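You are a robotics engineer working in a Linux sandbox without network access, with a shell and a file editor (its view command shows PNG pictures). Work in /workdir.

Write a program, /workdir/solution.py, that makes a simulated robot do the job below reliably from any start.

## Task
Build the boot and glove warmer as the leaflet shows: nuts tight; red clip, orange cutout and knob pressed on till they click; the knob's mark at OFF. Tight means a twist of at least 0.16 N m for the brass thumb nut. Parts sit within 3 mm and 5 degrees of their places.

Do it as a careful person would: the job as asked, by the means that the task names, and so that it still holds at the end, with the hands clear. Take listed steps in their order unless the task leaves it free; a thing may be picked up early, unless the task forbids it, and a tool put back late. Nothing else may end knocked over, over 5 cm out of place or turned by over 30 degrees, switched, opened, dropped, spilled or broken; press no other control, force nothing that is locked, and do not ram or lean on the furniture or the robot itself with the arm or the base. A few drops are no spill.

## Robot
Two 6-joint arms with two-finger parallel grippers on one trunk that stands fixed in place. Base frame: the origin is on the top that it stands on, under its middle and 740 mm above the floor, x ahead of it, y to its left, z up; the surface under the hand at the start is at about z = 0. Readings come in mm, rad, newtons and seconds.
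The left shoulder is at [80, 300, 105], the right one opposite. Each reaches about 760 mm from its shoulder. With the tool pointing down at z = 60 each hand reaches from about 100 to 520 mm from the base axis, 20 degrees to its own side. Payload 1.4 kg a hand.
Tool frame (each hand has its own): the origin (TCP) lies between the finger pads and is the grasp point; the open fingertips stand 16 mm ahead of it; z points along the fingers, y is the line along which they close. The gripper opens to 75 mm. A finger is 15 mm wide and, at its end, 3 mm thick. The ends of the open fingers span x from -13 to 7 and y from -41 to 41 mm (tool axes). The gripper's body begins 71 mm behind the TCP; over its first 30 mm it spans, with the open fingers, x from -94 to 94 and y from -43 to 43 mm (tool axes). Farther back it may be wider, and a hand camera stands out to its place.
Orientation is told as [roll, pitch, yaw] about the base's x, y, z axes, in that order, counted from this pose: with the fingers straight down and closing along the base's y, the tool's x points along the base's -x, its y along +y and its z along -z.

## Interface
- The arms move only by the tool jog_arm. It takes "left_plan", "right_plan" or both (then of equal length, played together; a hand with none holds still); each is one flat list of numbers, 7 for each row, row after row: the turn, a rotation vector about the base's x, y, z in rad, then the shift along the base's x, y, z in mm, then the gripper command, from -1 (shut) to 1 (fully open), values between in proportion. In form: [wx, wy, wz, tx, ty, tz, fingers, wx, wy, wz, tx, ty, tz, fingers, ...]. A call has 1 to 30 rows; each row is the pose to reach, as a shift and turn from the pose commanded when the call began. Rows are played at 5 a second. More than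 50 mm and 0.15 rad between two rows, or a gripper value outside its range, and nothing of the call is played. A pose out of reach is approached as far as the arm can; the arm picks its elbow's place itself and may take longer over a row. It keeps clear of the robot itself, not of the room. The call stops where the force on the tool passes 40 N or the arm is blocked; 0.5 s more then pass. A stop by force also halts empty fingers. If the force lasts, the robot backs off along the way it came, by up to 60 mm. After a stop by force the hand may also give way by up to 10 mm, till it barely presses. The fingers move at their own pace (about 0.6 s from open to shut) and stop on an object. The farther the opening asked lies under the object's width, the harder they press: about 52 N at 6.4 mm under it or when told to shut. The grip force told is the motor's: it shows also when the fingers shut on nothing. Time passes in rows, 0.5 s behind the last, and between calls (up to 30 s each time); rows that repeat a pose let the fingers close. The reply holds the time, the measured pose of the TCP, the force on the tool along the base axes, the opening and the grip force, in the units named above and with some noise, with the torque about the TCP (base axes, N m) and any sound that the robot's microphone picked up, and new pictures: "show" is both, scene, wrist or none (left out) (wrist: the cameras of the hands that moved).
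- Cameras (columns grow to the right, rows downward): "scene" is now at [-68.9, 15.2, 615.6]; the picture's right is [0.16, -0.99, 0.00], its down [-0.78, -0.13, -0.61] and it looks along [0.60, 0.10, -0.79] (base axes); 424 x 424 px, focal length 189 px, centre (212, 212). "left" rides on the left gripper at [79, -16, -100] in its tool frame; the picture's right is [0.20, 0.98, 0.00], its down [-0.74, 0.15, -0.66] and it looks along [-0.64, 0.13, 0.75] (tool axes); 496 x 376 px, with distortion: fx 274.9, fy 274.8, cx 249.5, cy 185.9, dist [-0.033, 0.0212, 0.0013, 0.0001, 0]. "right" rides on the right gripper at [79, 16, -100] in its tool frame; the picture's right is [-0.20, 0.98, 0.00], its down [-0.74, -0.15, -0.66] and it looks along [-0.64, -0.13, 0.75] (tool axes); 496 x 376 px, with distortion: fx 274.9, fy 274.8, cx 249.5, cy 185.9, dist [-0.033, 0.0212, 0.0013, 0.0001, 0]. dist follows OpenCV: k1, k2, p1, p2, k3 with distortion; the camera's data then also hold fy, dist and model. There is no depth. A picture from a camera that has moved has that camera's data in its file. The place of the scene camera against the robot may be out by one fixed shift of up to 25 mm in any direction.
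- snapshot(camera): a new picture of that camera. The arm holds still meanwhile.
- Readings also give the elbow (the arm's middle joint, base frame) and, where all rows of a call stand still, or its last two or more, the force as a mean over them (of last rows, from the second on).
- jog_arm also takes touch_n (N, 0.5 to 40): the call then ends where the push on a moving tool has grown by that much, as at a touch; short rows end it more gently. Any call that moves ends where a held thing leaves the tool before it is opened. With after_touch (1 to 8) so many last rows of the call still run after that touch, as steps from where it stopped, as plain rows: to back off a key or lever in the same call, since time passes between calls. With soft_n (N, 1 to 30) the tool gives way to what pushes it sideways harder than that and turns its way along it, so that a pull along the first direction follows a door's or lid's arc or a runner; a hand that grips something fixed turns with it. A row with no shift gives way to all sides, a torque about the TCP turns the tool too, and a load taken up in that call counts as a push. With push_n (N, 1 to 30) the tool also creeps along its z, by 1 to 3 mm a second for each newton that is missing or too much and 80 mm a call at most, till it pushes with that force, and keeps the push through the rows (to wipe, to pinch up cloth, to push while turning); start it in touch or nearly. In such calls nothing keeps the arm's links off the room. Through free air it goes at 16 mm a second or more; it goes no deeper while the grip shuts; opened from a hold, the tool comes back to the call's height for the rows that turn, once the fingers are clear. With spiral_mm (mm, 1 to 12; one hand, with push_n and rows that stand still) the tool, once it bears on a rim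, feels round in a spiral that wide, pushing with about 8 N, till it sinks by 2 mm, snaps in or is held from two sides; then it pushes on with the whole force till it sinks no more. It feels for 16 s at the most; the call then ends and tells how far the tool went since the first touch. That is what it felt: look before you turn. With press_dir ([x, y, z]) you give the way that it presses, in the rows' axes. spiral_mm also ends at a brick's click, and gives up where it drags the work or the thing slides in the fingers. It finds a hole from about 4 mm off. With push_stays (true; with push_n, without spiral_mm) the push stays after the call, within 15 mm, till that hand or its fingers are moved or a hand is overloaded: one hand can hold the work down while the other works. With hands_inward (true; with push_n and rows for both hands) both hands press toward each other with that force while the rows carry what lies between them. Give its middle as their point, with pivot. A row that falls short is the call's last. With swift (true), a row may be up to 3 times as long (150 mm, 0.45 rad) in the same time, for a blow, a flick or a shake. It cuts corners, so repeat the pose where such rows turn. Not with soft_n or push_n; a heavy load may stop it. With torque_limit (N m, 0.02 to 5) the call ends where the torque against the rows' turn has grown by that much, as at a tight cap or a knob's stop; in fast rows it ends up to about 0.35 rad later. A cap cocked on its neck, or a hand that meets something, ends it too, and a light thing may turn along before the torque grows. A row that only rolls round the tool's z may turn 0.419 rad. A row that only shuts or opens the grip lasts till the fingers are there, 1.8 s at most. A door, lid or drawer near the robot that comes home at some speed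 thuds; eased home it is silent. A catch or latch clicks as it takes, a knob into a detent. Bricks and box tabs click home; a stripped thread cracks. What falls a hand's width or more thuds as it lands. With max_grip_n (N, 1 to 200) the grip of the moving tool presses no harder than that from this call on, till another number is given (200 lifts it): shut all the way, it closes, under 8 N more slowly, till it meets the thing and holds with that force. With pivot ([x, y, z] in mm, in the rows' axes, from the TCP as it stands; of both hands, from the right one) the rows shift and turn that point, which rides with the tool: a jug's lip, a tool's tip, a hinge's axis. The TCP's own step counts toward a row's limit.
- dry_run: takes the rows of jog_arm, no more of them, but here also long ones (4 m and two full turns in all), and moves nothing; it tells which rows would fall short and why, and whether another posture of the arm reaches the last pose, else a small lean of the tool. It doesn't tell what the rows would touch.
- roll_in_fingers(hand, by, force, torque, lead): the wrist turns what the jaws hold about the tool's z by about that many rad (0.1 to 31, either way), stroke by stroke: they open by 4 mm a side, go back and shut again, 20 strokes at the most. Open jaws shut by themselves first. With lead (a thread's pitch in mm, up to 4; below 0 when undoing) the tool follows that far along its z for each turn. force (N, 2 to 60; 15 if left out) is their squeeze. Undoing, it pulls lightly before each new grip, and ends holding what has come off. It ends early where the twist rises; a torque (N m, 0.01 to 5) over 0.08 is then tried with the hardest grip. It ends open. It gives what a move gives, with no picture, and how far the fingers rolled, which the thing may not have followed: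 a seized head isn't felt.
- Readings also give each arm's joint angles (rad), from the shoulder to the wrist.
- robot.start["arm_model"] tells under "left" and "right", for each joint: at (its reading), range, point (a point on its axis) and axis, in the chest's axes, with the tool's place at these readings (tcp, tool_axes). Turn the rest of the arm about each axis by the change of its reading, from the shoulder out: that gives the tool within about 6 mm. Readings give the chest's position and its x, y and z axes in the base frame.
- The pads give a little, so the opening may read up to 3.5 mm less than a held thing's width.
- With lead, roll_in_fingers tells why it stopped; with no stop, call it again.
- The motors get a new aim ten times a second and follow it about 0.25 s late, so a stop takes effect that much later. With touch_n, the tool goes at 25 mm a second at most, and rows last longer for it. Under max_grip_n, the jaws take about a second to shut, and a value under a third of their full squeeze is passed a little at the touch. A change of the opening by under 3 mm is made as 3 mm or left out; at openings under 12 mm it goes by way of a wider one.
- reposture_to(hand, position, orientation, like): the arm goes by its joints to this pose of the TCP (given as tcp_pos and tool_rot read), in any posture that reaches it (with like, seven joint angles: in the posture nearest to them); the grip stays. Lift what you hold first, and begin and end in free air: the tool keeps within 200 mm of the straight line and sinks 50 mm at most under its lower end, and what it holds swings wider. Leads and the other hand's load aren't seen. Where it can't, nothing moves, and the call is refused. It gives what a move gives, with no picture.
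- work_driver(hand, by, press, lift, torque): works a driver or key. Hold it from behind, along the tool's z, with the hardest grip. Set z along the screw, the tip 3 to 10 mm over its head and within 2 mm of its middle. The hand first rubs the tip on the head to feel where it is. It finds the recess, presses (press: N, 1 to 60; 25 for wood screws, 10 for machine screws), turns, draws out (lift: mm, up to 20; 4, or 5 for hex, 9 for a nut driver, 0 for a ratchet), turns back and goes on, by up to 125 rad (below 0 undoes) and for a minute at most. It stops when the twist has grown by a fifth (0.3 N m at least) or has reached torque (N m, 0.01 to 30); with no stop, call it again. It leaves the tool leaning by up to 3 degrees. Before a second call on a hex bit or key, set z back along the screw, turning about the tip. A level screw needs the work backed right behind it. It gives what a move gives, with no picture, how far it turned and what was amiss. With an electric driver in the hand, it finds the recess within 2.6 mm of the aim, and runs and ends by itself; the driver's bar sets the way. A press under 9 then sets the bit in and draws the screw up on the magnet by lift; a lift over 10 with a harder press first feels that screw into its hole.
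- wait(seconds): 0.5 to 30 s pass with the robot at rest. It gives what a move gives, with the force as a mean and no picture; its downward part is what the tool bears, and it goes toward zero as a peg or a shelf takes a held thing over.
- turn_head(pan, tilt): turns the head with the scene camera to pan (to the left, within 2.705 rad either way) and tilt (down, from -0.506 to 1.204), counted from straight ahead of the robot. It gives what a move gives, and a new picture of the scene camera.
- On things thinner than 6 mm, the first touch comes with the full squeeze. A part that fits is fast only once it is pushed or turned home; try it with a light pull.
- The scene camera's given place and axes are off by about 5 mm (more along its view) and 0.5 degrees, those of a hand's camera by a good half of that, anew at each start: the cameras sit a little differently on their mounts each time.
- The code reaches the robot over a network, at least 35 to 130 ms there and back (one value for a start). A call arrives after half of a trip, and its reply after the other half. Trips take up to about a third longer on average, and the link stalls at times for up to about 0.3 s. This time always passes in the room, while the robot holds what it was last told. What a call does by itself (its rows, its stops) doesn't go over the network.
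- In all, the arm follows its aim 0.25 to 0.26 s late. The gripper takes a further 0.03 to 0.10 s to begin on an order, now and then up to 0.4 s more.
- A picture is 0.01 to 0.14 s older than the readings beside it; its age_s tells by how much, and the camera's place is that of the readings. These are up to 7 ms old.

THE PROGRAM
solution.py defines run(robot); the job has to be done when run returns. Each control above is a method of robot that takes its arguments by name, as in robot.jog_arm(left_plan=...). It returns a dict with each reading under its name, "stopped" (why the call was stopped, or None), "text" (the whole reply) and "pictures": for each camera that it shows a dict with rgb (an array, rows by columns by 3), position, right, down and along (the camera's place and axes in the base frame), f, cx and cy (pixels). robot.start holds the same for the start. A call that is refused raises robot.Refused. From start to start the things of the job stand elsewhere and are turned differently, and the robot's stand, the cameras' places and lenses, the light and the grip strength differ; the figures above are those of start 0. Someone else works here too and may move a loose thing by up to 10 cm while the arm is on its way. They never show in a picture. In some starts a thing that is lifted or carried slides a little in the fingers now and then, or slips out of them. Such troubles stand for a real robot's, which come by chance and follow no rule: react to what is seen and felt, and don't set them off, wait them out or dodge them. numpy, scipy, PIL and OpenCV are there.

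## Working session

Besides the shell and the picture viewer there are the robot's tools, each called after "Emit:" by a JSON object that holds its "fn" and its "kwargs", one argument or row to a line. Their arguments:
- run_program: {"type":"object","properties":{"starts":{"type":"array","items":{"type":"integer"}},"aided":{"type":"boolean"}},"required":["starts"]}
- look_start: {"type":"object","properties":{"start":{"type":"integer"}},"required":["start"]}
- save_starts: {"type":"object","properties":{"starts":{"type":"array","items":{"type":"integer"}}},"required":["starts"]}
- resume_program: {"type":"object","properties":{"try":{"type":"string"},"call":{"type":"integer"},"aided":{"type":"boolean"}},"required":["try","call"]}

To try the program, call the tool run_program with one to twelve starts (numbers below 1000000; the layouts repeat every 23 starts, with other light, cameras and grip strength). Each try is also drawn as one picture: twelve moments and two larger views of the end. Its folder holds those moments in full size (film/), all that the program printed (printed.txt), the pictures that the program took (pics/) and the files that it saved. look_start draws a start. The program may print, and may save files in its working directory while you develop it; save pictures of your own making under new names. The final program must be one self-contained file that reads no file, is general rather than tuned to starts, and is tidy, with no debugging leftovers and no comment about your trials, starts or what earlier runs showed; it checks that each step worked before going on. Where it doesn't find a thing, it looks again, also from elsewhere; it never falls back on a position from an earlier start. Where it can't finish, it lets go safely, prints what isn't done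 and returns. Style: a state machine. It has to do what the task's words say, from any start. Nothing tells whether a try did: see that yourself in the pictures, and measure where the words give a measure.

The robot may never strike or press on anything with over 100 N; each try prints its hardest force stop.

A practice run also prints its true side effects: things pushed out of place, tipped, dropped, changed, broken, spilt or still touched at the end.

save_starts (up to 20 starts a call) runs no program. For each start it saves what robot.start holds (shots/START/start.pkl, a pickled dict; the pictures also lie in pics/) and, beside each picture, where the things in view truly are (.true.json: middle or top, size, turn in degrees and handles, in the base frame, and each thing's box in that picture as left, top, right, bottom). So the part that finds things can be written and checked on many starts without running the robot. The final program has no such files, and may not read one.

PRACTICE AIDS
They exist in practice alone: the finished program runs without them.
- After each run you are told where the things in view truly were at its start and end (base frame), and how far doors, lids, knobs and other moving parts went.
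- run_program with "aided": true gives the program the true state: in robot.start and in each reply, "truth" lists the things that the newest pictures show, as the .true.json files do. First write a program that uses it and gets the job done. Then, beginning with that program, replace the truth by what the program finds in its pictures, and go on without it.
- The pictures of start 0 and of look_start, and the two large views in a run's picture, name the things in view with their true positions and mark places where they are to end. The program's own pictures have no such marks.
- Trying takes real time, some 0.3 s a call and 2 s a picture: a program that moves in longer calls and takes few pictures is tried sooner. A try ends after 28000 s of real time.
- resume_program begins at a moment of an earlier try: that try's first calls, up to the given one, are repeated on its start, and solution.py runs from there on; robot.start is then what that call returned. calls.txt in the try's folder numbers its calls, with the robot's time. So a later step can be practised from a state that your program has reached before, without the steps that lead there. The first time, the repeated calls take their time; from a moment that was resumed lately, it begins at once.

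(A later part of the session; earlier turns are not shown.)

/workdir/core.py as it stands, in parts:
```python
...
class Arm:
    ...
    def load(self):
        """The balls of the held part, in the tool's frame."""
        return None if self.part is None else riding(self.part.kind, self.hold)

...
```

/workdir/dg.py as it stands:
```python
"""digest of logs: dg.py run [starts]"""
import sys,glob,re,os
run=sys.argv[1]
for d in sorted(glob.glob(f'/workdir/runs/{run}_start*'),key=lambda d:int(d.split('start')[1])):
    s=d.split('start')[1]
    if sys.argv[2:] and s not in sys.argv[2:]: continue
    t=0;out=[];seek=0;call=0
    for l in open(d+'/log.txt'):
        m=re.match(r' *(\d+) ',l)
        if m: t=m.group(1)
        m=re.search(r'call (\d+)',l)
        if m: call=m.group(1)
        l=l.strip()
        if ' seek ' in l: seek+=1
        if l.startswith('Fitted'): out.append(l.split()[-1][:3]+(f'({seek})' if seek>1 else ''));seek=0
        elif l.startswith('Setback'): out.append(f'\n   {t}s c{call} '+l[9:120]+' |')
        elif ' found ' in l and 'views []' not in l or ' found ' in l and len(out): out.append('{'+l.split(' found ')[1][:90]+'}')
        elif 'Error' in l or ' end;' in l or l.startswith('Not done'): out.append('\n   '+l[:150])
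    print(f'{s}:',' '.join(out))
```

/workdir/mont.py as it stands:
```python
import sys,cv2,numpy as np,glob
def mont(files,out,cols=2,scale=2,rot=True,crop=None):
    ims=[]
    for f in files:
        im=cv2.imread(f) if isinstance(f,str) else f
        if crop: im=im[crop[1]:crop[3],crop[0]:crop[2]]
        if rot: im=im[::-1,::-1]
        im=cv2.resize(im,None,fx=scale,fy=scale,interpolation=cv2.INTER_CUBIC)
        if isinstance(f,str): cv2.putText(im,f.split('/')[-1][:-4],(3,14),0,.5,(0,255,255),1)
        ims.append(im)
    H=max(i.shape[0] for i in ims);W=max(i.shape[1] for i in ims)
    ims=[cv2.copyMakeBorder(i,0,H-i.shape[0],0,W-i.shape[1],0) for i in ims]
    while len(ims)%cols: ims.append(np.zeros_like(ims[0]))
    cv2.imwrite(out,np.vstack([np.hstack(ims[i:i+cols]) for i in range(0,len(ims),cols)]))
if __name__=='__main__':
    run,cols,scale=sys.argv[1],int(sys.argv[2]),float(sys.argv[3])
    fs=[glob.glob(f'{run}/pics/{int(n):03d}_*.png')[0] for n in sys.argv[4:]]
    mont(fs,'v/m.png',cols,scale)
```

```bash
cd /workdir && cat src/d_view.py
```

```text
# ---------------------------------------------------------------- pictures and edge fitting

def camera_of(picture):
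    """The pose of a picture's camera as the robot reads it."""
    u, _, vt = np.linalg.svd(np.array([picture["right"], picture["down"], picture["along"]], float).T)
    return pose(picture["position"], u @ vt)


class View:
    """A picture with the pose of its camera; for a hand's camera also the hand and its joint angles."""

    def __init__(self, picture, camera, hand=None, q=None, drift=None, tool=None, opening=0.0):
        self.rgb, self.camera, self.hand, self.q, self.drift = picture["rgb"], camera, hand, q, drift
        self.focal = np.array([picture["f"], picture.get("fy", picture["f"])], float)
        self.centre = np.array([picture["cx"], picture["cy"]], float)
        self.lens = np.array(picture.get("dist", np.zeros(5)), float)
        self.size = np.array(self.rgb.shape[1::-1])
        self.opening, self.fingers = opening, None if tool is None else hand_solid(opening)
        self.tool_in_camera = None if tool is None else inv(camera) @ tool
        self.sighting = None

    @property
    def eye(self):
        return at(self.camera)

    @property
    def tool(self):
        return self.camera @ self.tool_in_camera

    def project(self, points):
        """Pixels of points; those behind the camera or far to its side land outside the picture."""
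        local = (points - self.eye) @ axes(self.camera)
        flat = local[..., :2] / np.maximum(local[..., 2:], np.maximum(norm(local[..., :2])[..., None] / 3, 1e-3))
        x, y, r2 = flat[..., 0], flat[..., 1], (flat ** 2).sum(-1)
        k1, k2, p1, p2, k3 = self.lens
        skew = np.stack([2 * p1 * x * y + p2 * (r2 + 2 * x * x), p1 * (r2 + 2 * y * y) + 2 * p2 * x * y], -1)
        return (flat * (1 + r2 * (k1 + r2 * (k2 + r2 * k3)))[..., None] + skew) * self.focal + self.centre

    def rays(self, pixels):
        pixels = np.asarray(pixels, float)
        flat = cv2.undistortPoints(((pixels - self.centre) / self.focal).reshape(-1, 1, 2), np.eye(3), self.lens)
        return unit(np.c_[flat[:, 0], np.ones(len(flat))] @ axes(self.camera).T).reshape(pixels.shape[:-1] + (3,))

    def on_plane(self, pixels, height):
        rays = self.rays(pixels)
        return self.eye + rays * (height - self.eye[2]) / np.minimum(rays[..., 2:], -1e-3)

    def framed(self, pixels, border=3):
        return ((pixels > border) & (pixels < self.size - 1 - border)).all(-1)

    def shows(self, points, others=()):
        """Which points are in the picture and hidden neither by the hand nor by the other (solid, pose) pairs."""
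        seen = self.framed(self.project(points))
        for solid, T, slack in [(s, T, 0.1) for s, T in others] + (
                [(self.fingers, self.tool, -1.0)] if self.fingers else []):
            if seen.any():
                back = inv(T)
                seen[seen] = ~solid.hides(carry(back, points[seen]), carry(back, [self.eye])[0], slack)
        return seen

    @property
    def grid(self):
        """The middles of the picture's blocks of 2 x 2 pixels."""
        return 2.0 * np.dstack(np.indices(self.size[::-1] // 2)[::-1]) + 0.5

    @cached_property
    def open_to_view(self):
        """For each block, whether it is well clear of the hand."""
        back, rays = inv(self.tool), self.rays(self.grid[::2, ::2])
        hidden = self.fingers.hides(carry(back, self.eye + 400 * rays.reshape(-1, 3)), carry(back, [self.eye])[0], -3.0)
        return ~hidden.reshape(rays.shape[:2]).repeat(2, 0).repeat(2, 1)

    @property
    @lru_cache(6)
    def slopes(self):
        smooth = cv2.GaussianBlur(self.rgb.astype(np.float32), (0, 0), 0.6)
        return cv2.Scharr(smooth, -1, 1, 0, scale=1 / 32), cv2.Scharr(smooth, -1, 0, 1, scale=1 / 32)

    @cached_property
    def grain(self):
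        """The slope that mere noise has in this picture."""
        return max(0.8, float(np.median(np.sqrt((self.slopes[0][::4, ::4] ** 2).mean(-1)))))

    @property
    @lru_cache(1)
    def edge_maps(self):
        """Blurred edge strength for each of eight directions."""
        maps = []
        for angle in np.arange(8) * np.pi / 8:
            across = np.sqrt(((self.slopes[0] * np.cos(angle) + self.slopes[1] * np.sin(angle)) ** 2).mean(-1))
            along = np.sqrt(((self.slopes[1] * np.cos(angle) - self.slopes[0] * np.sin(angle)) ** 2).mean(-1))
            strength = np.clip((across - along - self.grain) / (4 * self.grain), 0, 1).astype(np.float32)
            maps.append(cv2.GaussianBlur(strength, (0, 0), 2.0) - cv2.GaussianBlur(strength, (0, 0), 9.0))
        return np.array(maps)

    def edge_samples(self, solid, T, others=()):
        """Points, pixels and picture normals of a solid's visible edges, and each pixel's rate across its edge."""
        points, tangents, _ = solid.edges(carry(inv(T), [self.eye])[0])
        points, tangents = carry(T, points), tangents @ axes(T).T
        seen = self.shows(points, others)
        points, tangents = points[seen], tangents[seen]
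        pixels = self.project(points)
        rates = (self.project(points[:, None] + 0.01 * np.eye(3)) - pixels[:, None]) * 100
        along = unit(np.einsum("nk,nkj->nj", tangents, rates))
        normals = np.c_[-along[:, 1], along[:, 0]]
        return points, pixels, normals, np.einsum("nkj,nj->nk", rates, normals)

    def outline(self, things, T, others=()):
        """The edge samples of (solid, pose) pairs that share the frame T."""
        placed = [(solid, T @ local) for solid, local in things]
        found = [self.edge_samples(*thing, [*others, *placed[:k], *placed[k + 1:]]) for k, thing in enumerate(placed)]
        return [np.vstack(column) for column in zip(*found)]

    def edge_scores(self, pixels, normals):
        """How well sets of edge samples lie on the picture's edges."""
        bins = np.round(heading(normals) * 8 / np.pi).astype(int) % 8
        spots = np.clip(pixels + 0.5, 0, self.size - 1).astype(int)
        return (self.edge_maps[bins, spots[..., 1], spots[..., 0]] * self.framed(pixels, 0)).mean(-1)

    def edge_peaks(self, pixels, normals, reach):
        """Offsets and weights of the three strongest edges across each sample."""
        steps = np.arange(-reach - 0.5, reach + 0.6, 0.5)
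        grid = (pixels[:, None] + normals[:, None] * steps[:, None]).astype(np.float32)
        slope = sum(cv2.remap(s, grid[..., 0], grid[..., 1], cv2.INTER_CUBIC) * normals[:, k, None, None]
                    for k, s in enumerate(self.slopes))
        slope = np.sqrt((slope ** 2).mean(-1))
        before, here, after = slope[:, :-2], slope[:, 1:-1], slope[:, 2:]
        peaks = np.where((here > before) & (here >= after), here, 0)
        offsets = steps[1:-1] + 0.25 * (before - after) / np.minimum(before - 2 * here + after, -1e-6)
        best = np.argsort(-peaks, 1)[:, :3]
        peaks, offsets = np.take_along_axis(peaks, best, 1), np.take_along_axis(offsets, best, 1)
        weights = np.clip((peaks / self.grain - 1.5) / 4, 0, 1) * np.sqrt(peaks / np.maximum(peaks[:, :1], 1e-6))
        return np.where(peaks > 0, offsets, 0), weights


@dataclass
class Fit:
    T: np.ndarray
    info: np.ndarray      # what the pictures tell about a nudge of T
    support: float        # share of the edge samples that lie on an edge of the picture
    count: int


def fit_edges(views, things, T, info, others=(), reaches=(4, 2, 1.5), start=None):
    """Fits the frame that some (solid, pose) pairs share to the edges in the views.

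    T is the expected pose and info the inverse covariance of its nudge. The search begins at start, or at T.
    """
    current = T if start is None else start
    seen, support, count = np.zeros((6, 6)), 0.0, 0
    for reach in reaches:
        rows, offsets, weights = [], [], []
        for view in views:
            points, pixels, normals, rates = view.outline(things, current, others)
            if len(points):
                offset, weight = view.edge_peaks(pixels, normals, reach)
                rows.append(np.c_[np.cross(points - at(current), rates), rates])
                offsets.append(offset)
                weights.append(weight)
        if not rows:
            return Fit(current, np.zeros((6, 6)), 0.0, 0)
        rows, offsets, weights = np.vstack(rows), np.vstack(offsets), np.vstack(weights)
        step, so_far = np.zeros(6), gap(T, current)
        for spread in np.geomspace(reach / 2, max(0.45, reach / 6), 6):
            misses = offsets - (rows @ step)[:, None]
            likely = weights * np.exp(-0.5 * (misses / spread) ** 2)
            share = likely / (likely.sum(1, keepdims=True) + 0.25)
            seen = rows.T @ (rows * share.sum(1, keepdims=True))
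            step = np.linalg.solve(seen + info, rows.T @ (share * offsets).sum(1) - info @ so_far)
        current = nudged(current, step)
        misses = offsets - (rows @ step)[:, None]
        support, count = float((weights * np.exp(-0.5 * (misses / 0.7) ** 2)).max(1).mean()), len(rows)
    return Fit(current, seen, support, count)


def certainty(turns, shifts, rot=np.eye(3)):
    """Inverse covariance of a nudge from its standard deviations (degrees, mm) along the axes rot."""
    both = np.kron(np.eye(2), rot)
    return both @ np.diag(np.r_[rad(np.broadcast_to(turns, 3)), np.broadcast_to(shifts, 3)] ** -2.0) @ both.T


def lever(arm):
    """Turns a nudge about one point into the same nudge about a point that lies arm further."""
    out = np.eye(6)
    out[3:, :3] = np.cross(np.eye(3), arm).T
    return out


def best_starts(view, things, T, poses, others=(), count=3):
    """Of some poses near T, a few unlike ones in which the things' edges fall best on the picture's."""
    points, _, normals, _ = view.outline(things, T, others)
    if len(points) < 10:
        return []
    pick = np.linspace(0, len(points) - 1, min(len(points), 150)).astype(int)
    points, normals = carry(inv(T), points[pick]), normals[pick]
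    scores = np.concatenate([view.edge_scores(view.project(carry(some, points)), normals)
                             for some in np.array_split(poses, len(poses) // 1000 + 1)])
    poses = poses[np.argsort(-scores)[:100]]
    pixels, starts = view.project(carry(poses, points)), []
    while len(poses) and len(starts) < count:
        starts.append(poses[0])
        unlike = norm(pixels - pixels[0]).mean(1) > 3.5
        poses, pixels = poses[unlike], pixels[unlike]
    return starts


def scan_camera(view, things, span):
    """Camera poses, turned by up to span pixels, from which the fixtures' edges fall best on the picture's."""
    _, pixels, normals, _ = view.outline(things, HERE)
    if len(pixels) < 60:
        return []
    pick = np.linspace(0, len(pixels) - 1, min(len(pixels), 350)).astype(int)
    pans = np.stack(np.meshgrid(*[np.arange(-span, span + 1, 3.0)] * 2), -1).reshape(-1, 2) / view.focal
    flat, ranked = (pixels[pick] - view.centre) / view.focal, []
    for roll, zoom in itertools.product(rad([-4, -2, 0, 2, 4]), (0.94, 1, 1.06)):
        rots = turn(np.c_[pans[:, 1], -pans[:, 0], np.full(len(pans), roll)])
        local = np.c_[flat.mean(0) + (flat - flat.mean(0)) * zoom, np.ones(len(flat))] @ rots
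        scores = view.edge_scores(local[..., :2] / local[..., 2:] * view.focal + view.centre, normals[pick])
        ranked.append((scores.max(), pose(view.eye / zoom, axes(view.camera) @ rots[scores.argmax()])))
    return [camera for _, camera in sorted(ranked, key=lambda entry: -entry[0])[:5]]


# ---------------------------------------------------------------- self-calibration

class Calibration:
    """Where the tools and cameras truly are in the board's frame, learnt from the pictures of the case and board.

    For each arm: the joints' zero errors, their give under the arm's weight, their play, the camera's mount and
    the arm's footing. The last three unknowns are the board's heading and place in the base frame.
    """
    ARM_MEAN = np.r_[np.zeros(6), [0, 8e-4, 0.001, 0.005, 0.008, 0], [0.0025, 2e-4, 0, 6e-4, 8e-4, 8e-4], np.zeros(6),
                     [0, -0.015, 0, 0, 0, 0]]
    ARM_SPREAD = np.r_[[0.01, 0.01, 0.012, 0.04, 0.03, 0.03], [1e-6, 3e-4, 3e-4, 0.002, 0.002, 1e-6],
                       [7e-4, 3e-4, 3e-4, 5e-4, 5e-4, 5e-4], [0.005] * 3, [2.0] * 3, [0.01, 0.01, 1e-6, 7, 7, 3]]
    UNMODELLED = np.diag(np.r_[rad([0.08] * 3), [0.35] * 3] ** 2)

    def __init__(self, mounts, board):
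        self.mounts, self.sightings = mounts, []
        self.prior = np.r_[self.ARM_MEAN, self.ARM_MEAN, heading(axes(board) @ X), at(board)[:2]]
        self.spread = np.r_[self.ARM_SPREAD, self.ARM_SPREAD, 0.03, 20, 20]
        self.values, self.covariance = self.prior.copy(), np.diag(self.spread ** 2)

    def _own(self, hand, values):
        start = 30 * HANDS.index(hand)
        return np.split((self.values if values is None else values)[..., start:start + 30], 5, -1)

    def base(self, values=None):
        """The robot's base frame."""
        values = self.values if values is None else values
        return inv(pose(values[..., -2:] @ np.eye(2, 3), about(Z, values[..., -3])))

    def footing(self, hand, values=None):
        """The frame in which an arm's kinematics hold."""
        return self.base(values) @ nudged(pose(base_of(hand)), self._own(hand, values)[4]) @ pose(-base_of(hand))

    def bend(self, hand, q, drift=0.0, values=None):
        """What to add to read joint angles to get the true ones; drift is the way that each last moved."""
        zero, give, play = self._own(hand, values)[:3]
        return zero + give * weight_torque(hand, q) - play * drift

    def mount(self, hand, values=None):
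        error = self._own(hand, values)[3]
        return self.mounts[hand] @ pose(error[..., 3:], turn(error[..., :3]))

    def tool(self, hand, q, drift=0.0, values=None):
        return self.footing(hand, values) @ forward(hand, q + self.bend(hand, q, drift, values))

    def camera(self, hand, q, drift=0.0, values=None):
        return self.tool(hand, q, drift, values) @ self.mount(hand, values)

    def _rates(self, hand, q, drift):
        """The cameras' poses, and how their nudges follow the unknowns."""
        steps = 1e-3 * self.spread
        seen = self.camera(hand, q, drift, (self.values + np.r_[np.zeros((1, len(steps))), np.diag(steps)])[:, None])
        return seen[0], np.moveaxis(gap(seen[:1], seen[1:]), 0, -1) / steps

    def doubt(self, view):
        """Covariance of the nudge of the view's camera."""
        rates = self._rates(view.hand, view.q[None], view.drift[None])[1][0]
        return rates @ self.covariance @ rates.T + self.UNMODELLED

    def slack(self, view):
        """By how many pixels things may lie off where the view expects them."""
        doubt = self.doubt(view)
        return view.focal[0] * np.sqrt(np.trace(doubt[:3, :3]) + np.trace(doubt[3:, 3:]) / 300 ** 2)

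    def sight(self, view, things, others=()):
        """Finds the view's camera from (solid, pose) pairs in the board's frame. Gives a Fit of the camera."""
        expected, slack, to_board = view.camera, self.slack(view), lever(-view.eye)
        info = np.linalg.inv(4 * to_board @ self.doubt(view) @ to_board.T)
        starts = scan_camera(view, things, min(66, 3 * np.ceil(slack))) if slack > 4 else [expected]
        fits = []
        for start in starts:
            moved = expected @ inv(start)
            fits.append(fit_edges([view], things, HERE, info, [(s, moved @ T) for s, T in others],
                                  (7, 4, 2.5, 1.5) if slack > 4 else (4, 2, 1.5), moved))
        if not fits:
            return Fit(expected, np.zeros((6, 6)), 0.0, 0)
        best = max(fits, key=lambda fit: fit.support)
        return Fit(inv(best.T) @ expected, to_board.T @ best.info @ to_board, best.support, best.count)

    def learn(self, view, fit):
        """Adds a sighting and solves for the unknowns again."""
        info = np.linalg.inv(np.linalg.inv(fit.info / 4 + 1e-6 * np.eye(6)) + self.UNMODELLED)
        self.sightings.append((view.hand, view.q, view.drift, fit.T, info))
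        for _ in range(2 if len(self.sightings) < 20 else 1):
            normal, pull = np.diag(self.spread ** -2), (self.prior - self.values) / self.spread ** 2
            for hand in HANDS:
                own = [sighting[1:] for sighting in self.sightings if sighting[0] == hand]
                if own:
                    q, drift, seen, info = (np.array(column) for column in zip(*own))
                    expected, rates = self._rates(hand, q, drift)
                    miss = gap(expected, seen)
                    trust = info / (1 + np.einsum("ni,nij,nj->n", miss, info, miss) / 40)[:, None, None] ** 0.5
                    weighted = np.einsum("nik,nij->nkj", rates, trust)
                    normal = normal + np.einsum("nkj,njl->kl", weighted, rates)
                    pull = pull + np.einsum("nkj,nj->k", weighted, miss)
            self.covariance = np.linalg.inv(normal)
            self.values = self.values + self.covariance @ pull
```

```bash
cd /workdir && cat src/e_detect.py && cat data.py
```

```text
# ---------------------------------------------------------------- finding the board and the leaflet

def find_board(view):
    """The pose of the dark board on the pale table, in the base frame, from the head's picture; or None."""
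    cell, corner, shape = 5.0, np.array([-200.0, -1000.0]), (220, 400)
    ground = np.dstack([*(np.indices(shape) * cell + corner[:, None, None]), np.full(shape, BOARD_TOP)])
    pixels = view.project(ground).astype(np.float32)
    red, green, blue = np.moveaxis(np.log(cv2.remap(view.rgb, pixels, None, cv2.INTER_LINEAR) + 4.0), -1, 0)
    near = (np.abs(ground[..., 0] - 250) < 250) & (np.abs(ground[..., 1]) < 400)
    table = near & (green > np.percentile(green[near], 45)) & (red - blue > np.percentile((red - blue)[near], 45))
    shade, redness, warmth = (m - np.median(m[table]) for m in (green, red - green, green - blue))
    wood = (np.abs(shade) < 0.3) & (np.abs(redness) < 0.07) & (np.abs(warmth) < 0.1)
    board = (shade < -0.35) & (shade > -1.4) & (redness > 0.1) & (warmth < 0.05)
    evidence = (board.astype(np.float32) - wood) * view.framed(pixels)
    offsets = np.dstack(np.indices((201, 201)) - 100) * cell
    best = (0.2, None)
    for yaw in rad(np.arange(-60, 61, 2)):
        beyond = (np.abs(offsets @ about(Z, yaw)[:2, :2]) - BOARD.hi[:2]).max(-1)
        template = np.where(np.abs(beyond) < 50, -np.sign(beyond), 0).astype(np.float32)
        scores = cv2.filter2D(evidence, -1, template / np.abs(template).sum(), borderType=cv2.BORDER_CONSTANT)
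        if scores.max() > best[0]:
            spot = corner + cell * np.array(np.unravel_index(scores.argmax(), shape))
            best = scores.max(), pose(np.r_[spot, 0], about(Z, yaw))
    return best[1]


def find_leaflet(views):
    def fitted(start):
        return fit_edges(views, [(SHEET, HERE)], start, certainty([0.1, 0.1, 3], [15, 15, 0.2]), [(BULK, HERE)],
                         (8, 4, 2))

    outline = carry(LEAFLET_PLACE @ LEANING, SHEET.rims[:, :3])
    views = sorted(views, key=lambda view: -view.shows(outline).sum())[:6]
    best = max((fitted(shifted(LEAFLET_PLACE @ LEANING, (x, y, 0))) for x in (-4, 10) for y in range(-70, 71, 14)),
               key=lambda fit: fit.support)
    return fitted(best.T).T @ inv(LEANING) if best.support > 0.4 else LEAFLET_PLACE


# ---------------------------------------------------------------- finding the parts

UNKNOWN = COLOURS.index("any")


def on_table(points):
    return ((points[..., :2] > TABLE[0]) & (points[..., :2] < TABLE[1])).all(-1)


class Scene:
    """A view's pixels sorted by colour, and the depth and colour of what is known to stand in it."""

    def __init__(self, view, things):
        self.view, self.rays = view, view.rays(view.grid).astype(np.float32)
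        self.depth = view.eye[2] / np.maximum(-self.rays[..., 2], 1e-3)
        self.backdrop = np.where(on_table(view.eye + self.rays * self.depth[..., None]), 0, UNKNOWN).astype(np.uint8)
        self.depth[~view.open_to_view] = 0
        for solid, T in things:
            self.add(solid, T)
        self.labels = self.sort_pixels()

    def add(self, solid, T):
        eye = carry(inv(T), [self.view.eye])[0]
        for piece in solid.bulk:
            corners = self.view.project(carry(T, list(itertools.product(*zip(piece.lo, piece.hi))))) / 2
            (left, top), (right, bottom) = np.maximum([corners.min(0) - 2, corners.max(0) + 3], 0).astype(int)
            window = np.s_[top:bottom, left:right]
            depth = piece.entry(eye, self.rays[window] @ axes(T) + 1e-9, -0.5)
            nearer = depth < self.depth[window]
            self.depth[window][nearer] = depth[nearer]
            self.backdrop[window][nearer] = COLOURS.index(piece.colour)

    def sort_pixels(self):
        tones = np.log(cv2.GaussianBlur(self.view.rgb.astype(np.float32), (0, 0), 0.6) + 8) @ TONES
        ground = (self.backdrop < 2) & (self.depth > 0)
        casts = tones[::2, ::2][ground] - np.array([PAINTS["wood"][0], PAINTS["board"][0]])[self.backdrop[ground], :3]
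        casts = casts[(np.abs(casts - WOOD_TONE) < [0.6, 0.12, 0.12]).all(1)]
        tones = np.moveaxis(tones - (np.median(casts, 0) if len(casts) > 150 else WOOD_TONE), -1, 0).astype(np.float32)
        misfits = [np.min([sum(np.log(spread) + 3 * np.log1p(((tone - mean) / spread) ** 2 / 5)
                               for tone, mean, spread in zip(tones, blob[:3], blob[3:])) for blob in blobs], 0)
                   for blobs in PAINTS.values()]
        return np.argmin(misfits, 0).astype(np.uint8)

    def sample(self, points):
        """For each point: the colour of its pixel, whether it is in plain view, and the colour of what lies behind."""
        pixels = self.view.project(points)
        column, row = np.moveaxis(np.clip(pixels + 0.5, 0, self.view.size - 1).astype(int), -1, 0)
        seen = self.view.framed(pixels, 0) & (norm(points - self.view.eye) < self.depth[row // 2, column // 2] + 4)
        return self.labels[row, column], seen, self.backdrop[row // 2, column // 2]


def evidence(scenes, kind, T):
    """For each pose of a part: by how many pixels the scenes speak for it, and how many could."""
    points, normals, colours, areas = kind.solid.dots
    points, normals = carry(T, points), normals @ np.swapaxes(axes(T), -1, -2)
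    total, possible = np.zeros((2, len(T)))
    for scene in scenes:
        sight = scene.view.eye - points
        pixels = np.einsum("hnk,hnk->hn", sight, normals) * areas * scene.view.focal[0] ** 2 / norm(sight) ** 3
        poses, dots = np.nonzero(pixels > 0)
        labels, seen, behind = scene.sample(points[poses, dots])
        worth = AGREEMENT[colours[dots], labels, behind]
        pixels = pixels[poses, dots] * (seen & np.isfinite(worth))
        total += np.bincount(poses, pixels * np.nan_to_num(worth), len(T))
        possible += np.bincount(poses, pixels, len(T))
    return total, possible


class Ground:
    """The heights of the tops on which a loose part may lie: those of the table and of some upright things."""

    def __init__(self, things):
        self.heights = np.zeros(TABLE[1] - TABLE[0], np.uint8)
        for solid, T in things:
            for piece in solid.bulk:
                corners = carry(T, list(itertools.product(*zip(piece.lo, piece.hi))))
                (x0, y0), (x1, y1) = self.cells(np.array([corners.min(0), corners.max(0) + 1]))
                window, top = self.heights[x0:x1, y0:y1], corners[:, 2].mean() + (piece.hi - piece.lo)[2] / 2
                flat = np.moveaxis(np.mgrid[x0:x1, y0:y1], 0, -1) + TABLE[0] + 0.5
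                covered = piece.distance(carry(inv(T), np.dstack([flat, np.full(window.shape, top - 0.5)]))) <= 0
                window[covered] = np.maximum(window[covered], round(top))

    def cells(self, points):
        return np.clip(points[..., :2] - TABLE[0], 0, np.array(self.heights.shape) - 1).astype(int)

    def under(self, points):
        return self.heights[tuple(np.moveaxis(self.cells(points), -1, 0))].astype(float)

    def laid(self, kind, rot, middle):
        """Poses in which a part, turned by rot, touches the ground with its middle over a point."""
        T = pose(middle * [1, 1, 0] - rot @ kind.middle, rot)
        points = carry(T, kind.solid.balls[:, :3])
        return shifted(T, (self.under(points) - points[..., 2]).max(-1)[..., None] * Z)


def refine(views, kind, T, others, turns=(5, 5, 8), shifts=(3, 3, 1.5)):
    """Fits a part to the edges in the views, from a pose that is known to about so many degrees and mm."""
    to_middle = lever(kind.middle_of(T) - at(T))
    info = to_middle.T @ certainty(turns, shifts) @ to_middle
    return fit_edges(views, [(kind.solid, HERE)], T, info, others, (3, 2, 1.5))


def with_mark(views, T):
    """The knob's pose, turned about its axis to where the views show its red mark."""
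    turns = T @ pose(rot=about(Z, rad(np.arange(0, 360, 3))))
    points = carry(turns, [(r, y, 19) for r in (5, 7, 9, 11) for y in (-0.7, 0.7)])
    redness = np.zeros(len(turns))
    for view in views:
        seen = view.shows(points[:, -1])
        if seen.mean() > 0.6 and (view.eye - points[0, 0]) @ axes(T)[:, 2] > 0:
            rgb = np.log(cv2.remap(view.rgb, view.project(points).astype(np.float32), None, cv2.INTER_LINEAR) + 8.0)
            tint = (rgb[..., 0] - rgb[..., 1]).mean(1)
            redness += (tint - np.median(tint)) * seen
    return turns[redness.argmax() if redness.max() > 0.1 else 0]


@dataclass(eq=False)
class Guess:
    score: float
    kind: Kind
    T: np.ndarray
    rest: np.ndarray
    scenes: list
    judged: bool = False
    doubtful: bool = False
    retried: bool = False


class Finder:
    """Finds loose parts in views, by their colours and edges, among the things that are known to stand there."""

    def __init__(self, views, things, ground, rng):
        self.things, self.ground, self.rng = list(things), ground, rng
        self.scenes = [Scene(view, things) for view in views]

    def best_scenes(self, point):
        """The scenes that show a place best."""
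        around = point + 18 * np.array([X, -X, Y, -Y, Z])
        worth = np.array([scene.sample(around)[1].mean() / norm(scene.view.eye - point) for scene in self.scenes])
        return [self.scenes[k] for k in np.argsort(-worth)[:5] if worth[k] > 0]

    def likely_spots(self, kinds, area):
        """For each kind, the spots within an area (two corners) over which its colour gathers."""
        cell = 5.0
        flat = np.dstack(np.meshgrid(*[np.arange(low, high, cell) for low, high in np.transpose(area)], indexing="ij"))
        points = np.stack([np.dstack([flat, self.ground.under(flat) + height]) for height in (4, 13, 30)])
        votes = {kind.colour: np.zeros(points.shape[:3], np.float32) for kind in kinds}
        views = np.zeros(points.shape[:3])
        for scene in self.scenes:
            labels, seen, behind = scene.sample(points)
            views += seen
            for colour, tally in votes.items():
                tally += seen * np.nan_to_num(AGREEMENT[COLOURS.index(colour), labels, behind])
        spots = {}
        for kind in kinds:
            share = np.maximum(votes[kind.colour] / (views + 1), 0)[:1 if kind is DECK else 3].mean(0)
            share = cv2.GaussianBlur(share, (0, 0), np.median(kind.size) / cell / 4)
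            peaks = np.argwhere((share == cv2.dilate(share, np.ones((7, 7)))) & (share > 0.04))
            peaks = peaks[np.argsort(-share[tuple(peaks.T)])][:14 if kind.colour in ("white", "black") else 6]
            spots[kind] = points[1][tuple(peaks.T)]
        return spots

    def guess(self, scenes, kind, rest, spot):
        """The pose near a spot in which a part that rests this way agrees best with the colours."""
        rng = self.rng
        turning = not (kind.round and abs(rest[2, 2]) > 0.9 and len(kind.alike) > 1)
        count = 160 if turning else 50
        spread = np.ptp(kind.solid.corners @ rest.T, axis=0)[:2].max() / 4 + 3
        rot = about(Z, rng.uniform(0, 2 * np.pi, count)) @ rest
        middle = spot + rng.normal(0, spread, (count, 3))
        for shift, yaw, tilt in ((0.5, 16, 0), (0.3, 9, 0), (0.15, 5, 5), (0.1, 3, 5), (0.05, 2, 3), (0, 0, 0)):
            T = self.ground.laid(kind, rot, middle)
            scores = evidence(scenes, kind, T)[0]
            best = np.argsort(-scores)[:5]
            if scores[best[0]] < 0 and yaw < 10:
                break
            kept = np.r_[best, best[rng.integers(0, 5, count // 4) // 2], best[rng.integers(0, 5, count // 8)]]
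            fresh = (np.arange(len(kept)) >= 5)[:, None]
            flips = about(Z, np.pi * (rng.random(len(kept)) < 0.25) * fresh[:, 0])
            rot = turn(rng.normal(0, rad([tilt, tilt, yaw]), (len(kept), 3)) * fresh) @ flips @ rot[kept]
            middle = middle[kept] + rng.normal(0, shift * spread + 0.5, (len(kept), 3)) * fresh
        return Guess(scores[best[0]], kind, T[best[0]], rest, scenes)

    def rested(self, views, kind, T):
        """Fits a part that lies on the ground: flat on a face if that fits as well as tilted."""
        free = refine(views, kind, T, self.things, (6, 6, 8), (3, 3, 2))
        lowered = self.ground.laid(kind, axes(free.T), kind.middle_of(free.T))
        free = refine(views, kind, lowered, self.things, (2, 2, 4), (2, 2, 0.3))
        up = axes(free.T)[2]
        faces = np.array([Z, -Z, unit(up * [1, 1, 0])] if kind.round else [X, -X, Y, -Y, Z, -Z])
        face = axes(free.T) @ faces[np.argmax(faces @ up)]
        lowered = self.ground.laid(kind, aligning(face, Z) @ axes(free.T), kind.middle_of(free.T))
        flat = refine(views, kind, lowered, self.things, (0.02, 0.02, 4), (2, 2, 0.02))
        return flat if flat.support > free.support - 0.04 else free

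    def judge(self, guess, fit=None):
        """Fits a guess to the edges and scores it anew; one that isn't plausible gets no score."""
        views, kind = [scene.view for scene in guess.scenes], guess.kind
        fit = fit or self.rested(views, kind, guess.T)
        (total,), (possible,) = evidence(guess.scenes, kind, fit.T[None])
        plausible = total > max((0.3 if fit.support < 0.65 else 0.05) * possible, 30) and fit.support > 0.35
        guess.score, guess.judged = total * (0.3 + fit.support) / 1.3 * plausible, True
        guess.T = with_mark(views, fit.T) if kind is KNOB else fit.T
        guess.doubtful = fit.support < 0.62
        guess.fit = fit, total, possible  #DEV
        return guess

    def near(self, kind, T):
        """The pose of a part that is expected to have about this one, or None."""
        views = [scene.view for scene in self.scenes]
        poses = nudged(T @ pose(kind.middle), planar_moves(9, 1, [-8, -4, 0, 4, 8])) @ pose(-kind.middle)
        starts = [T, *best_starts(views[0], [(kind.solid, HERE)], T, poses, self.things, 2)]
        expected = [self.judge(Guess(0, kind, T, None, self.scenes),
                               refine(views, kind, start, self.things, (1, 1, 3), (2, 2, 0.5))) for start in starts]
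        others = [self.judge(self.guess(self.scenes, kind, rest, kind.middle_of(T))) for rest in kind.rests]
        best = max(expected + others, key=lambda guess: guess.score * (1.3 if guess in expected else 1))
        dbg('  near', [f"{g.score:.0f}/{g.fit[0].support:.2f}/{g.fit[1] / (g.fit[2] + 1):.2f}" for g in expected + others], deg(gap(T, kind.likest(best.T, T))))  #DEV
        return kind.likest(best.T, T) if best.score > 0 else None

    def parts(self, wanted, area):
        """Looks within an area for the wanted numbers of each kind, the plainest first. Gives (kind, pose) pairs."""
        guesses, found, wanted = [], [], Counter(wanted)
        for kind, spots in self.likely_spots(list(wanted), area).items():
            for spot in spots:
                scenes = self.best_scenes(spot)
                guesses += [self.guess(scenes, kind, rest, spot) for rest in kind.rests if scenes]
        while guesses:
            guess = max(guesses, key=lambda guess: guess.score * (0.93 if guess.rest is UPSIDE_DOWN else 1))
            if wanted[guess.kind] <= 0 or guess.score <= 0:
                guesses.remove(guess)
            elif not guess.judged:
                self.judge(guess)
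            elif guess.doubtful and not guess.retried:
                middle = guess.kind.middle_of(guess.T)
                fresh = [self.guess(guess.scenes, kind, rest, middle) for kind in +wanted
                         if kind.colour == guess.kind.colour for rest in 2 * kind.rests]
                guesses += fresh
                for tried in (guess, *fresh):
                    tried.retried = True
            else:
                found.append((guess.kind, guess.T))
                wanted[guess.kind] -= 1
                self.things.append((guess.kind.solid, guess.T))
                for scene in self.scenes:
                    scene.add(*self.things[-1])
                guesses = [self.beside(rival, guess) for rival in guesses if rival is not guess and wanted[rival.kind]]
        return found

    def beside(self, rival, found):
        """What is left of a guess once another part has been found."""
        middle = rival.kind.middle_of(rival.T)
        if norm(middle - found.kind.middle_of(found.T)) < 120 + found.kind.size.max() / 2:
            score = evidence(rival.scenes, rival.kind, rival.T[None])[0][0]
            if 0 < score < 0.7 * rival.score:
                moved = self.guess(rival.scenes, rival.kind, rival.rest, middle)
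                rival.T, score = moved.T, moved.score
            inside = found.kind.solid.distance(carry(inv(found.T) @ rival.T, rival.kind.solid.dots[0])) < 0
            rival.score, rival.judged = score * (inside.mean() < 0.1), False
        return rival
"""dev: survey datasets"""
import glob,pickle,numpy as np
import core
from core import *
np.set_printoptions(precision=2,suppress=True,linewidth=190)
NAMES={'white fan wheel':'FAN','copper heater block':'HEATER','green dust filter':'DUST_FILTER','black charcoal filter':'CHARCOAL_FILTER','black warmer deck':'DECK','long air pipe':'LONG_PIPE','short air pipe':'SHORT_PIPE','blue boot nozzle':'BLUE_NOZZLE','yellow glove nozzle':'YELLOW_NOZZLE','red fan clip':'CLIP','orange thermal cutout':'CUTOUT','brass thumb nut':'NUT','white timer knob':'KNOB'}
def unslim(d):
    v=View(d,d['camera'],d['hand'],d['q'],d['drift'],d['tool'],d['opening']);v.support=d['support'];v.count=d['count'];return v
def path(s): return sorted(glob.glob(f'/workdir/runs/*_start{s}/survey.pkl'))[-1]
def load(s):
    d=pickle.load(open(path(s),'rb'))
    views=[unslim(v) for v in d['views']]
    cal=Calibration(d['mounts'],np.eye(4));cal.values=d['cal']
    for v in views:
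        if not(v.support>.5 and v.count>400): v.camera=cal.camera(v.hand,v.q,v.drift)
    t=d['truth']
    if 'brown parts board' in t: o=np.r_[t['brown parts board'][0]['centre'][:2],0]
    elif 'grey warmer case' in t: o=np.r_[np.add(t['grey warmer case'][0]['centre'][:2],[25,0]),0]
    else: o=np.r_[np.round((d['cal'][-2:]-[45,5])/50)*50+[45,5],0]
    truth=[(getattr(core,NAMES[n]),np.array(e['centre'])-o,e) for n,es in t.items() if n in NAMES for e in es]
    return views,cal,truth,o
def draw(view,items,scale=1):
    im=cv2.resize(view.rgb[...,::-1].copy(),None,fx=scale,fy=scale,interpolation=cv2.INTER_CUBIC)
    for solid,T in items:
        px=view.edge_samples(solid,T)[1]
        for x,y in (px+.5)*scale-.5: cv2.circle(im,(int(round(x)),int(round(y))),0 if scale<2 else 1,(0,255,0),-1)
    return im
```

```bash
cd /workdir && for s in 1 2 3 4 5 17; do echo "--- $s"; grep -B6 "Fitted the knob" runs/015_start$s/log.txt | cut -c1-150; done; python3 dg.py 015
```

```text
--- 1
  538   push 16 [-0.6  0.1  0.2  0.2 -2.2 -0.9] [ 0.3  0.1 12.4] []
  540   push 20 [-0.4  0.4  0.3 -0.2 -1.9 -1.7] [ 2.  -1.3 17.1] ['heard: snap']
  541   eased [-0.2  0.1 -0.1  0.4 -0.9 -0.9] [ 1.3  0.4 -1.5]
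  545   [view 297]
  545   case 0.62 466 [ 0.5 -0.2 -0.2  0.2 -0.1  1. ] sight 0.61 242
  545   seating 0.81 87 [-1.6  0.1  1.9 -0.2 -0.1 -0.1]
Fitted the knob.
--- 2
  605   push 12 [ 0.5  0.7  0.4 -2.3  1.  -2.3] [-1.1  0.4 10.5] []
  606   push 16 [ 0.   0.9  0.1 -2.9  1.4 -2.6] [-0.5 -0.8 15.8] ['heard: snap']
  608   eased [ 0.3  0.5  0.1 -1.4  1.6 -0.9] [ 1.7  3.4 -0.2]
  612   [view 313]
  612   case 0.73 253 [ 0.2  0.6  0.1 -0.6  0.  -1.2] sight 0.86 139
  612   seating 0.81 88 [ 0.5  0.3 -1.1 -0.3  0.2  0.2]
Fitted the knob.
--- 3
  760   push 16 [-0.   1.4  0.8 -2.4  0.9 -4.9] [ 1.2  4.1 14. ] []
  762   push 20 [-0.1  1.6  0.7 -3.2  2.  -5.5] [ 0.   1.1 17.4] ['heard: snap']
  764   eased [-0.1  1.2  0.3 -0.7  0.9 -1.9] [ 0.6  4.4 -2. ]
  767   [view 416]
  767   case 0.6 253 [-1.1 -0.1 -0.1 -0.5 -0.4  0.5] sight 0.81 146
  767   seating 0.82 85 [ 1.4  0.7  0.1 -0.5 -0.1 -0.4]
Fitted the knob.
--- 4
  547   push 12 [-0.8  0.4  0.3 -1.3 -2.  -1.1] [ 2.2  1.3 10.8] []
  549   push 16 [-0.9  0.5 -0.1 -1.9 -2.5 -2.1] [ 0.6  1.3 14.2] ['heard: snap']
  550   eased [-0.2  0.  -0.2 -0.7 -0.7 -1. ] [ 2.1  2.9 -1.6]
  554   [view 300]
  554   case 0.72 377 [-0.1 -0.3  0.1  0.2  0.1  0.6] sight 0.84 241
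  554   seating 0.81 80 [-0.8  0.6  1.2 -0.3 -0.1 -0.8]
Fitted the knob.
--- 5
  541   push 16 [-0.1  0.4  0.2 -0.2 -0.1 -1.1] [ 0.  -1.  13.8] []
  543   push 20 [-0.1  0.4  0.3 -0.5 -0.5 -1.6] [ 1.4  0.2 18.1] ['heard: snap']
  544   eased [-0.2  0.3  0.4 -0.5 -0.8 -0.9] [ 0.2  0.4 -2.7]
  548   [view 297]
  548   case 0.7 330 [ 0.3  0.1 -0.1  0.6  0.5  0.9] sight 0.84 151
  548   seating 0.7 85 [-0.9  0.2  1.  -0.4  0.2 -0.8]
Fitted the knob.
--- 17
  560   push 12 [-0.3  0.3  0.5  0.3 -2.1 -1.1] [ 1.7  0.5 11.8] []
  562   push 16 [-0.5  0.1  0.4  0.3 -2.1 -1.8] [-0.3  0.4 16.9] ['heard: snap']
  563   eased [-0.2  0.   0.4  0.1 -0.9 -1.5] [-0.1  0.4 -3.6]
  566   [view 306]
  566   case 0.72 466 [ 0.1 -0.3  0.   0.3  0.1  1.2] sight 0.71 288
  566   seating 0.79 88 [-1.1  0.1  2.3 -0.1 -0.3 -0.4]
Fitted the knob.
0: cut whe hea 
   377s c178 the red clip didn't click | 
   410s c195 the red clip didn't click | 
   434s c221 the red clip isn't where it was | {6 views [('red clip', array([-193.,   -3.,    6.]))]} 
   533s c251 the red clip didn't click | 
   568s c273 the red clip didn't click | 
   618s c306 the red clip didn't click | 
   651s c323 the red clip didn't click | 
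   684s c342 the red clip didn't click | 
   954s c544 the red clip didn't click | 
   983s c562 the red clip didn't click | 
   1014s c579 the red clip didn't click | 
   1119s c651 the red clip didn't click | 
   1148s c667 the red clip didn't click | 
   1166 end; cpu 166 real 1727
1: cut whe hea cli fil fil dec kno nut nut pip 
   1353s c662 the short pipe didn't find its seat | 
   1448s c701 the short pipe didn't find its seat | 
   1568s c754 the short pipe didn't find its seat | pip(51) pip pip noz noz noz noz 
   1956 end; cpu 145 real 3510
2: 
   184s c67 the orange cutout isn't where it was | {3 views [('orange cutout', array([ 267., -304.,    8.]))]} cut whe hea cli(2) fil fil dec kno 
   657s c335 the thumb nut isn't where it was | {3 views [('thumb nut', array([ 3., 93., 87.]))]} nut(2) 
   1096s c576 the thumb nut isn't where it was | {4 views [('thumb nut', array([18., 71., 87.]))]} 
   1176s c614 the thumb nut isn't where it was | {5 views [('thumb nut', array([-40., -52.,  95.]))]} 
   1224s c634 the thumb nut has moved | {10 views [('thumb nut', array([  -1., -118.,   93.]))]} 
   1282s c664 the thumb nut has moved | 
   1295s c667 the grasp on the thumb nut failed | 
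   1300s c675 the thumb nut has moved | {9 views [('yellow nozzle', array([ -61., -292.,   32.]))]} {22 views [('long pipe', array([151., 393.,  81.])), ('long pipe', array([140., 275.,  81.]} {24 views []} 
   1632s c812 the grasp on the thumb nut failed | 
   1638s c822 the thumb nut isn't where it was | {5 views []} {10 views [('thumb nut', array([-38., -54.,  95.]))]} 
   1743s c865 the grasp on the thumb nut failed | {10 views [('thumb nut', array([-42., -53.,  95.]))]} 
   1818s c900 the grasp on the thumb nut failed | 
   1832s c911 the grasp on the thumb nut failed | 
   1844s c920 the grasp on the thumb nut failed | {10 views [('thumb nut', array([   6., -120.,   91.]))]} nut(2) pip 
   2716s c1428 the short pipe didn't find its seat | 
   2812s c1466 the short pipe didn't find its seat | pip(29) pip pip noz noz noz noz 
   3175 end; cpu 272 real 5023
3: 
   311s c123 the orange cutout didn't click | cut(3) whe 
   409s c203 the heater has moved | 
   412s c207 the heater has moved | hea cli 
   559s c287 the dust filter has moved | fil fil 
   664s c349 the left arm was stopped: stopped in row 5 (left hand): the held thing left the tool; the commanded pose is now | {3 views [('deck', array([-71., 290.,  22.]))]} dec kno 
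   1018s c438 the left arm was stopped: stopped in row 1 (left hand): the held thing left the tool; the commanded pose is now | nut nut pip(8) pip pip(9) pip noz noz noz noz 
   2331 end; cpu 216 real 4329
4: cut whe hea cli(2) fil fil dec kno nut nut pip 
   1463s c731 the short pipe didn't find its seat | pip(23) 
   1566s c820 the long pipe is held awkwardly | pip 
   1641s c859 the long pipe has moved | pip noz noz noz noz 
   1886 end; cpu 162 real 3222
5: cut whe hea cli(2) fil fil(3) dec 
   502s c266 the knob has moved | kno(2) nut nut 
   1394s c736 the short pipe didn't find its seat | 
   1489s c774 the short pipe didn't find its seat | pip(29) pip pip pip noz noz(2) noz noz 
   1942 end; cpu 143 real 3358
14: 
   296s c116 the right arm was stopped: out of reach | 
   296s c116 it found no way there; nothing moved | 
   296s c116 it found no way there; nothing moved | 
   296s c116 it found no way there; nothing moved | 
   296s c116 it found no way there; nothing moved | 
   296s c116 it found no way there; nothing moved | 
   296s c116 it found no way there; nothing moved | 
   296s c116 it found no way there; nothing moved | 
   296s c116 it found no way there; nothing moved | 
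   296s c116 it found no way there; nothing moved | 
   296s c116 it found no way there; nothing moved | 
   296s c116 it found no way there; nothing moved | 
   296s c116 it found no way there; nothing moved | 
   296s c116 it found no way there; nothing moved | 
   296s c116 it found no way there; nothing moved | 
   296s c116 it found no way there; nothing moved | 
   296 end; cpu 76 real 382
17: cut whe hea cli(2) 
   383s c192 the dust filter has moved | fil fil dec kno nut nut pip 
   1482s c894 the short pipe has moved | 
   1488s c897 the short pipe has moved | pip(12) pip pip noz noz noz noz 
   1936 end; cpu 157 real 3380
```

```bash
cd /workdir && cat > k1.py <<'EOF'
import sys,glob,pickle,numpy as np
np.set_printoptions(precision=1,suppress=True,linewidth=190)
run,name=sys.argv[1:3]
last=None
for f in sorted(glob.glob(f'runs/{run}/views/*.pkl'),key=lambda f:int(f.split('/')[-1][:-4])):
    d=pickle.load(open(f,'rb'))
    ts=[{k:v for k,v in t.items() if k not in('box','name','size')} for t in d['truth'] or [] if name in t['name']]
    if ts and str(ts)!=last: print(f.split('/')[-1],ts);last=str(ts)
EOF
python3 k1.py 015_start1 knob | cut -c1-250 | head -30; ls runs/015_start1; 
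```

```text
8.pkl [{'centre': [285.0, 5.0, 16.0], 'yaw': -90.0, 'tilt': 0, 'foot_top_z': [6.0, 25.0]}]
calls.txt
ck1007.pkl
ck102.pkl
ck110.pkl
ck126.pkl
ck134.pkl
ck150.pkl
ck159.pkl
ck174.pkl
ck183.pkl
ck202.pkl
ck211.pkl
ck225.pkl
ck233.pkl
ck247.pkl
ck256.pkl
ck271.pkl
ck279.pkl
ck297.pkl
ck306.pkl
ck320.pkl
ck416.pkl
ck426.pkl
ck440.pkl
ck622.pkl
ck631.pkl
ck653.pkl
ck662.pkl
ck701.pkl
ck71.pkl
ck739.pkl
ck747.pkl
ck754.pkl
ck792.pkl
ck80.pkl
ck833.pkl
ck842.pkl
ck865.pkl
ck87.pkl
ck874.pkl
ck898.pkl
ck907.pkl
ck926.pkl
ck935.pkl
ck94.pkl
ck954.pkl
ck963.pkl
ck981.pkl
ck988.pkl
film
film.png
log.txt
pics
printed.txt
solution.py
trace.pkl
views
```

```bash
cd /workdir && python3 vw.py 015_start1 274 279 284 297 015_start2 313 015_start3 416 015_start4 300 015_start17 306 h=45 size=400 cols=4 raw=1 ahead=35; cat runs/015_start1/printed.txt | tail -30
```

```text
(no output)
```

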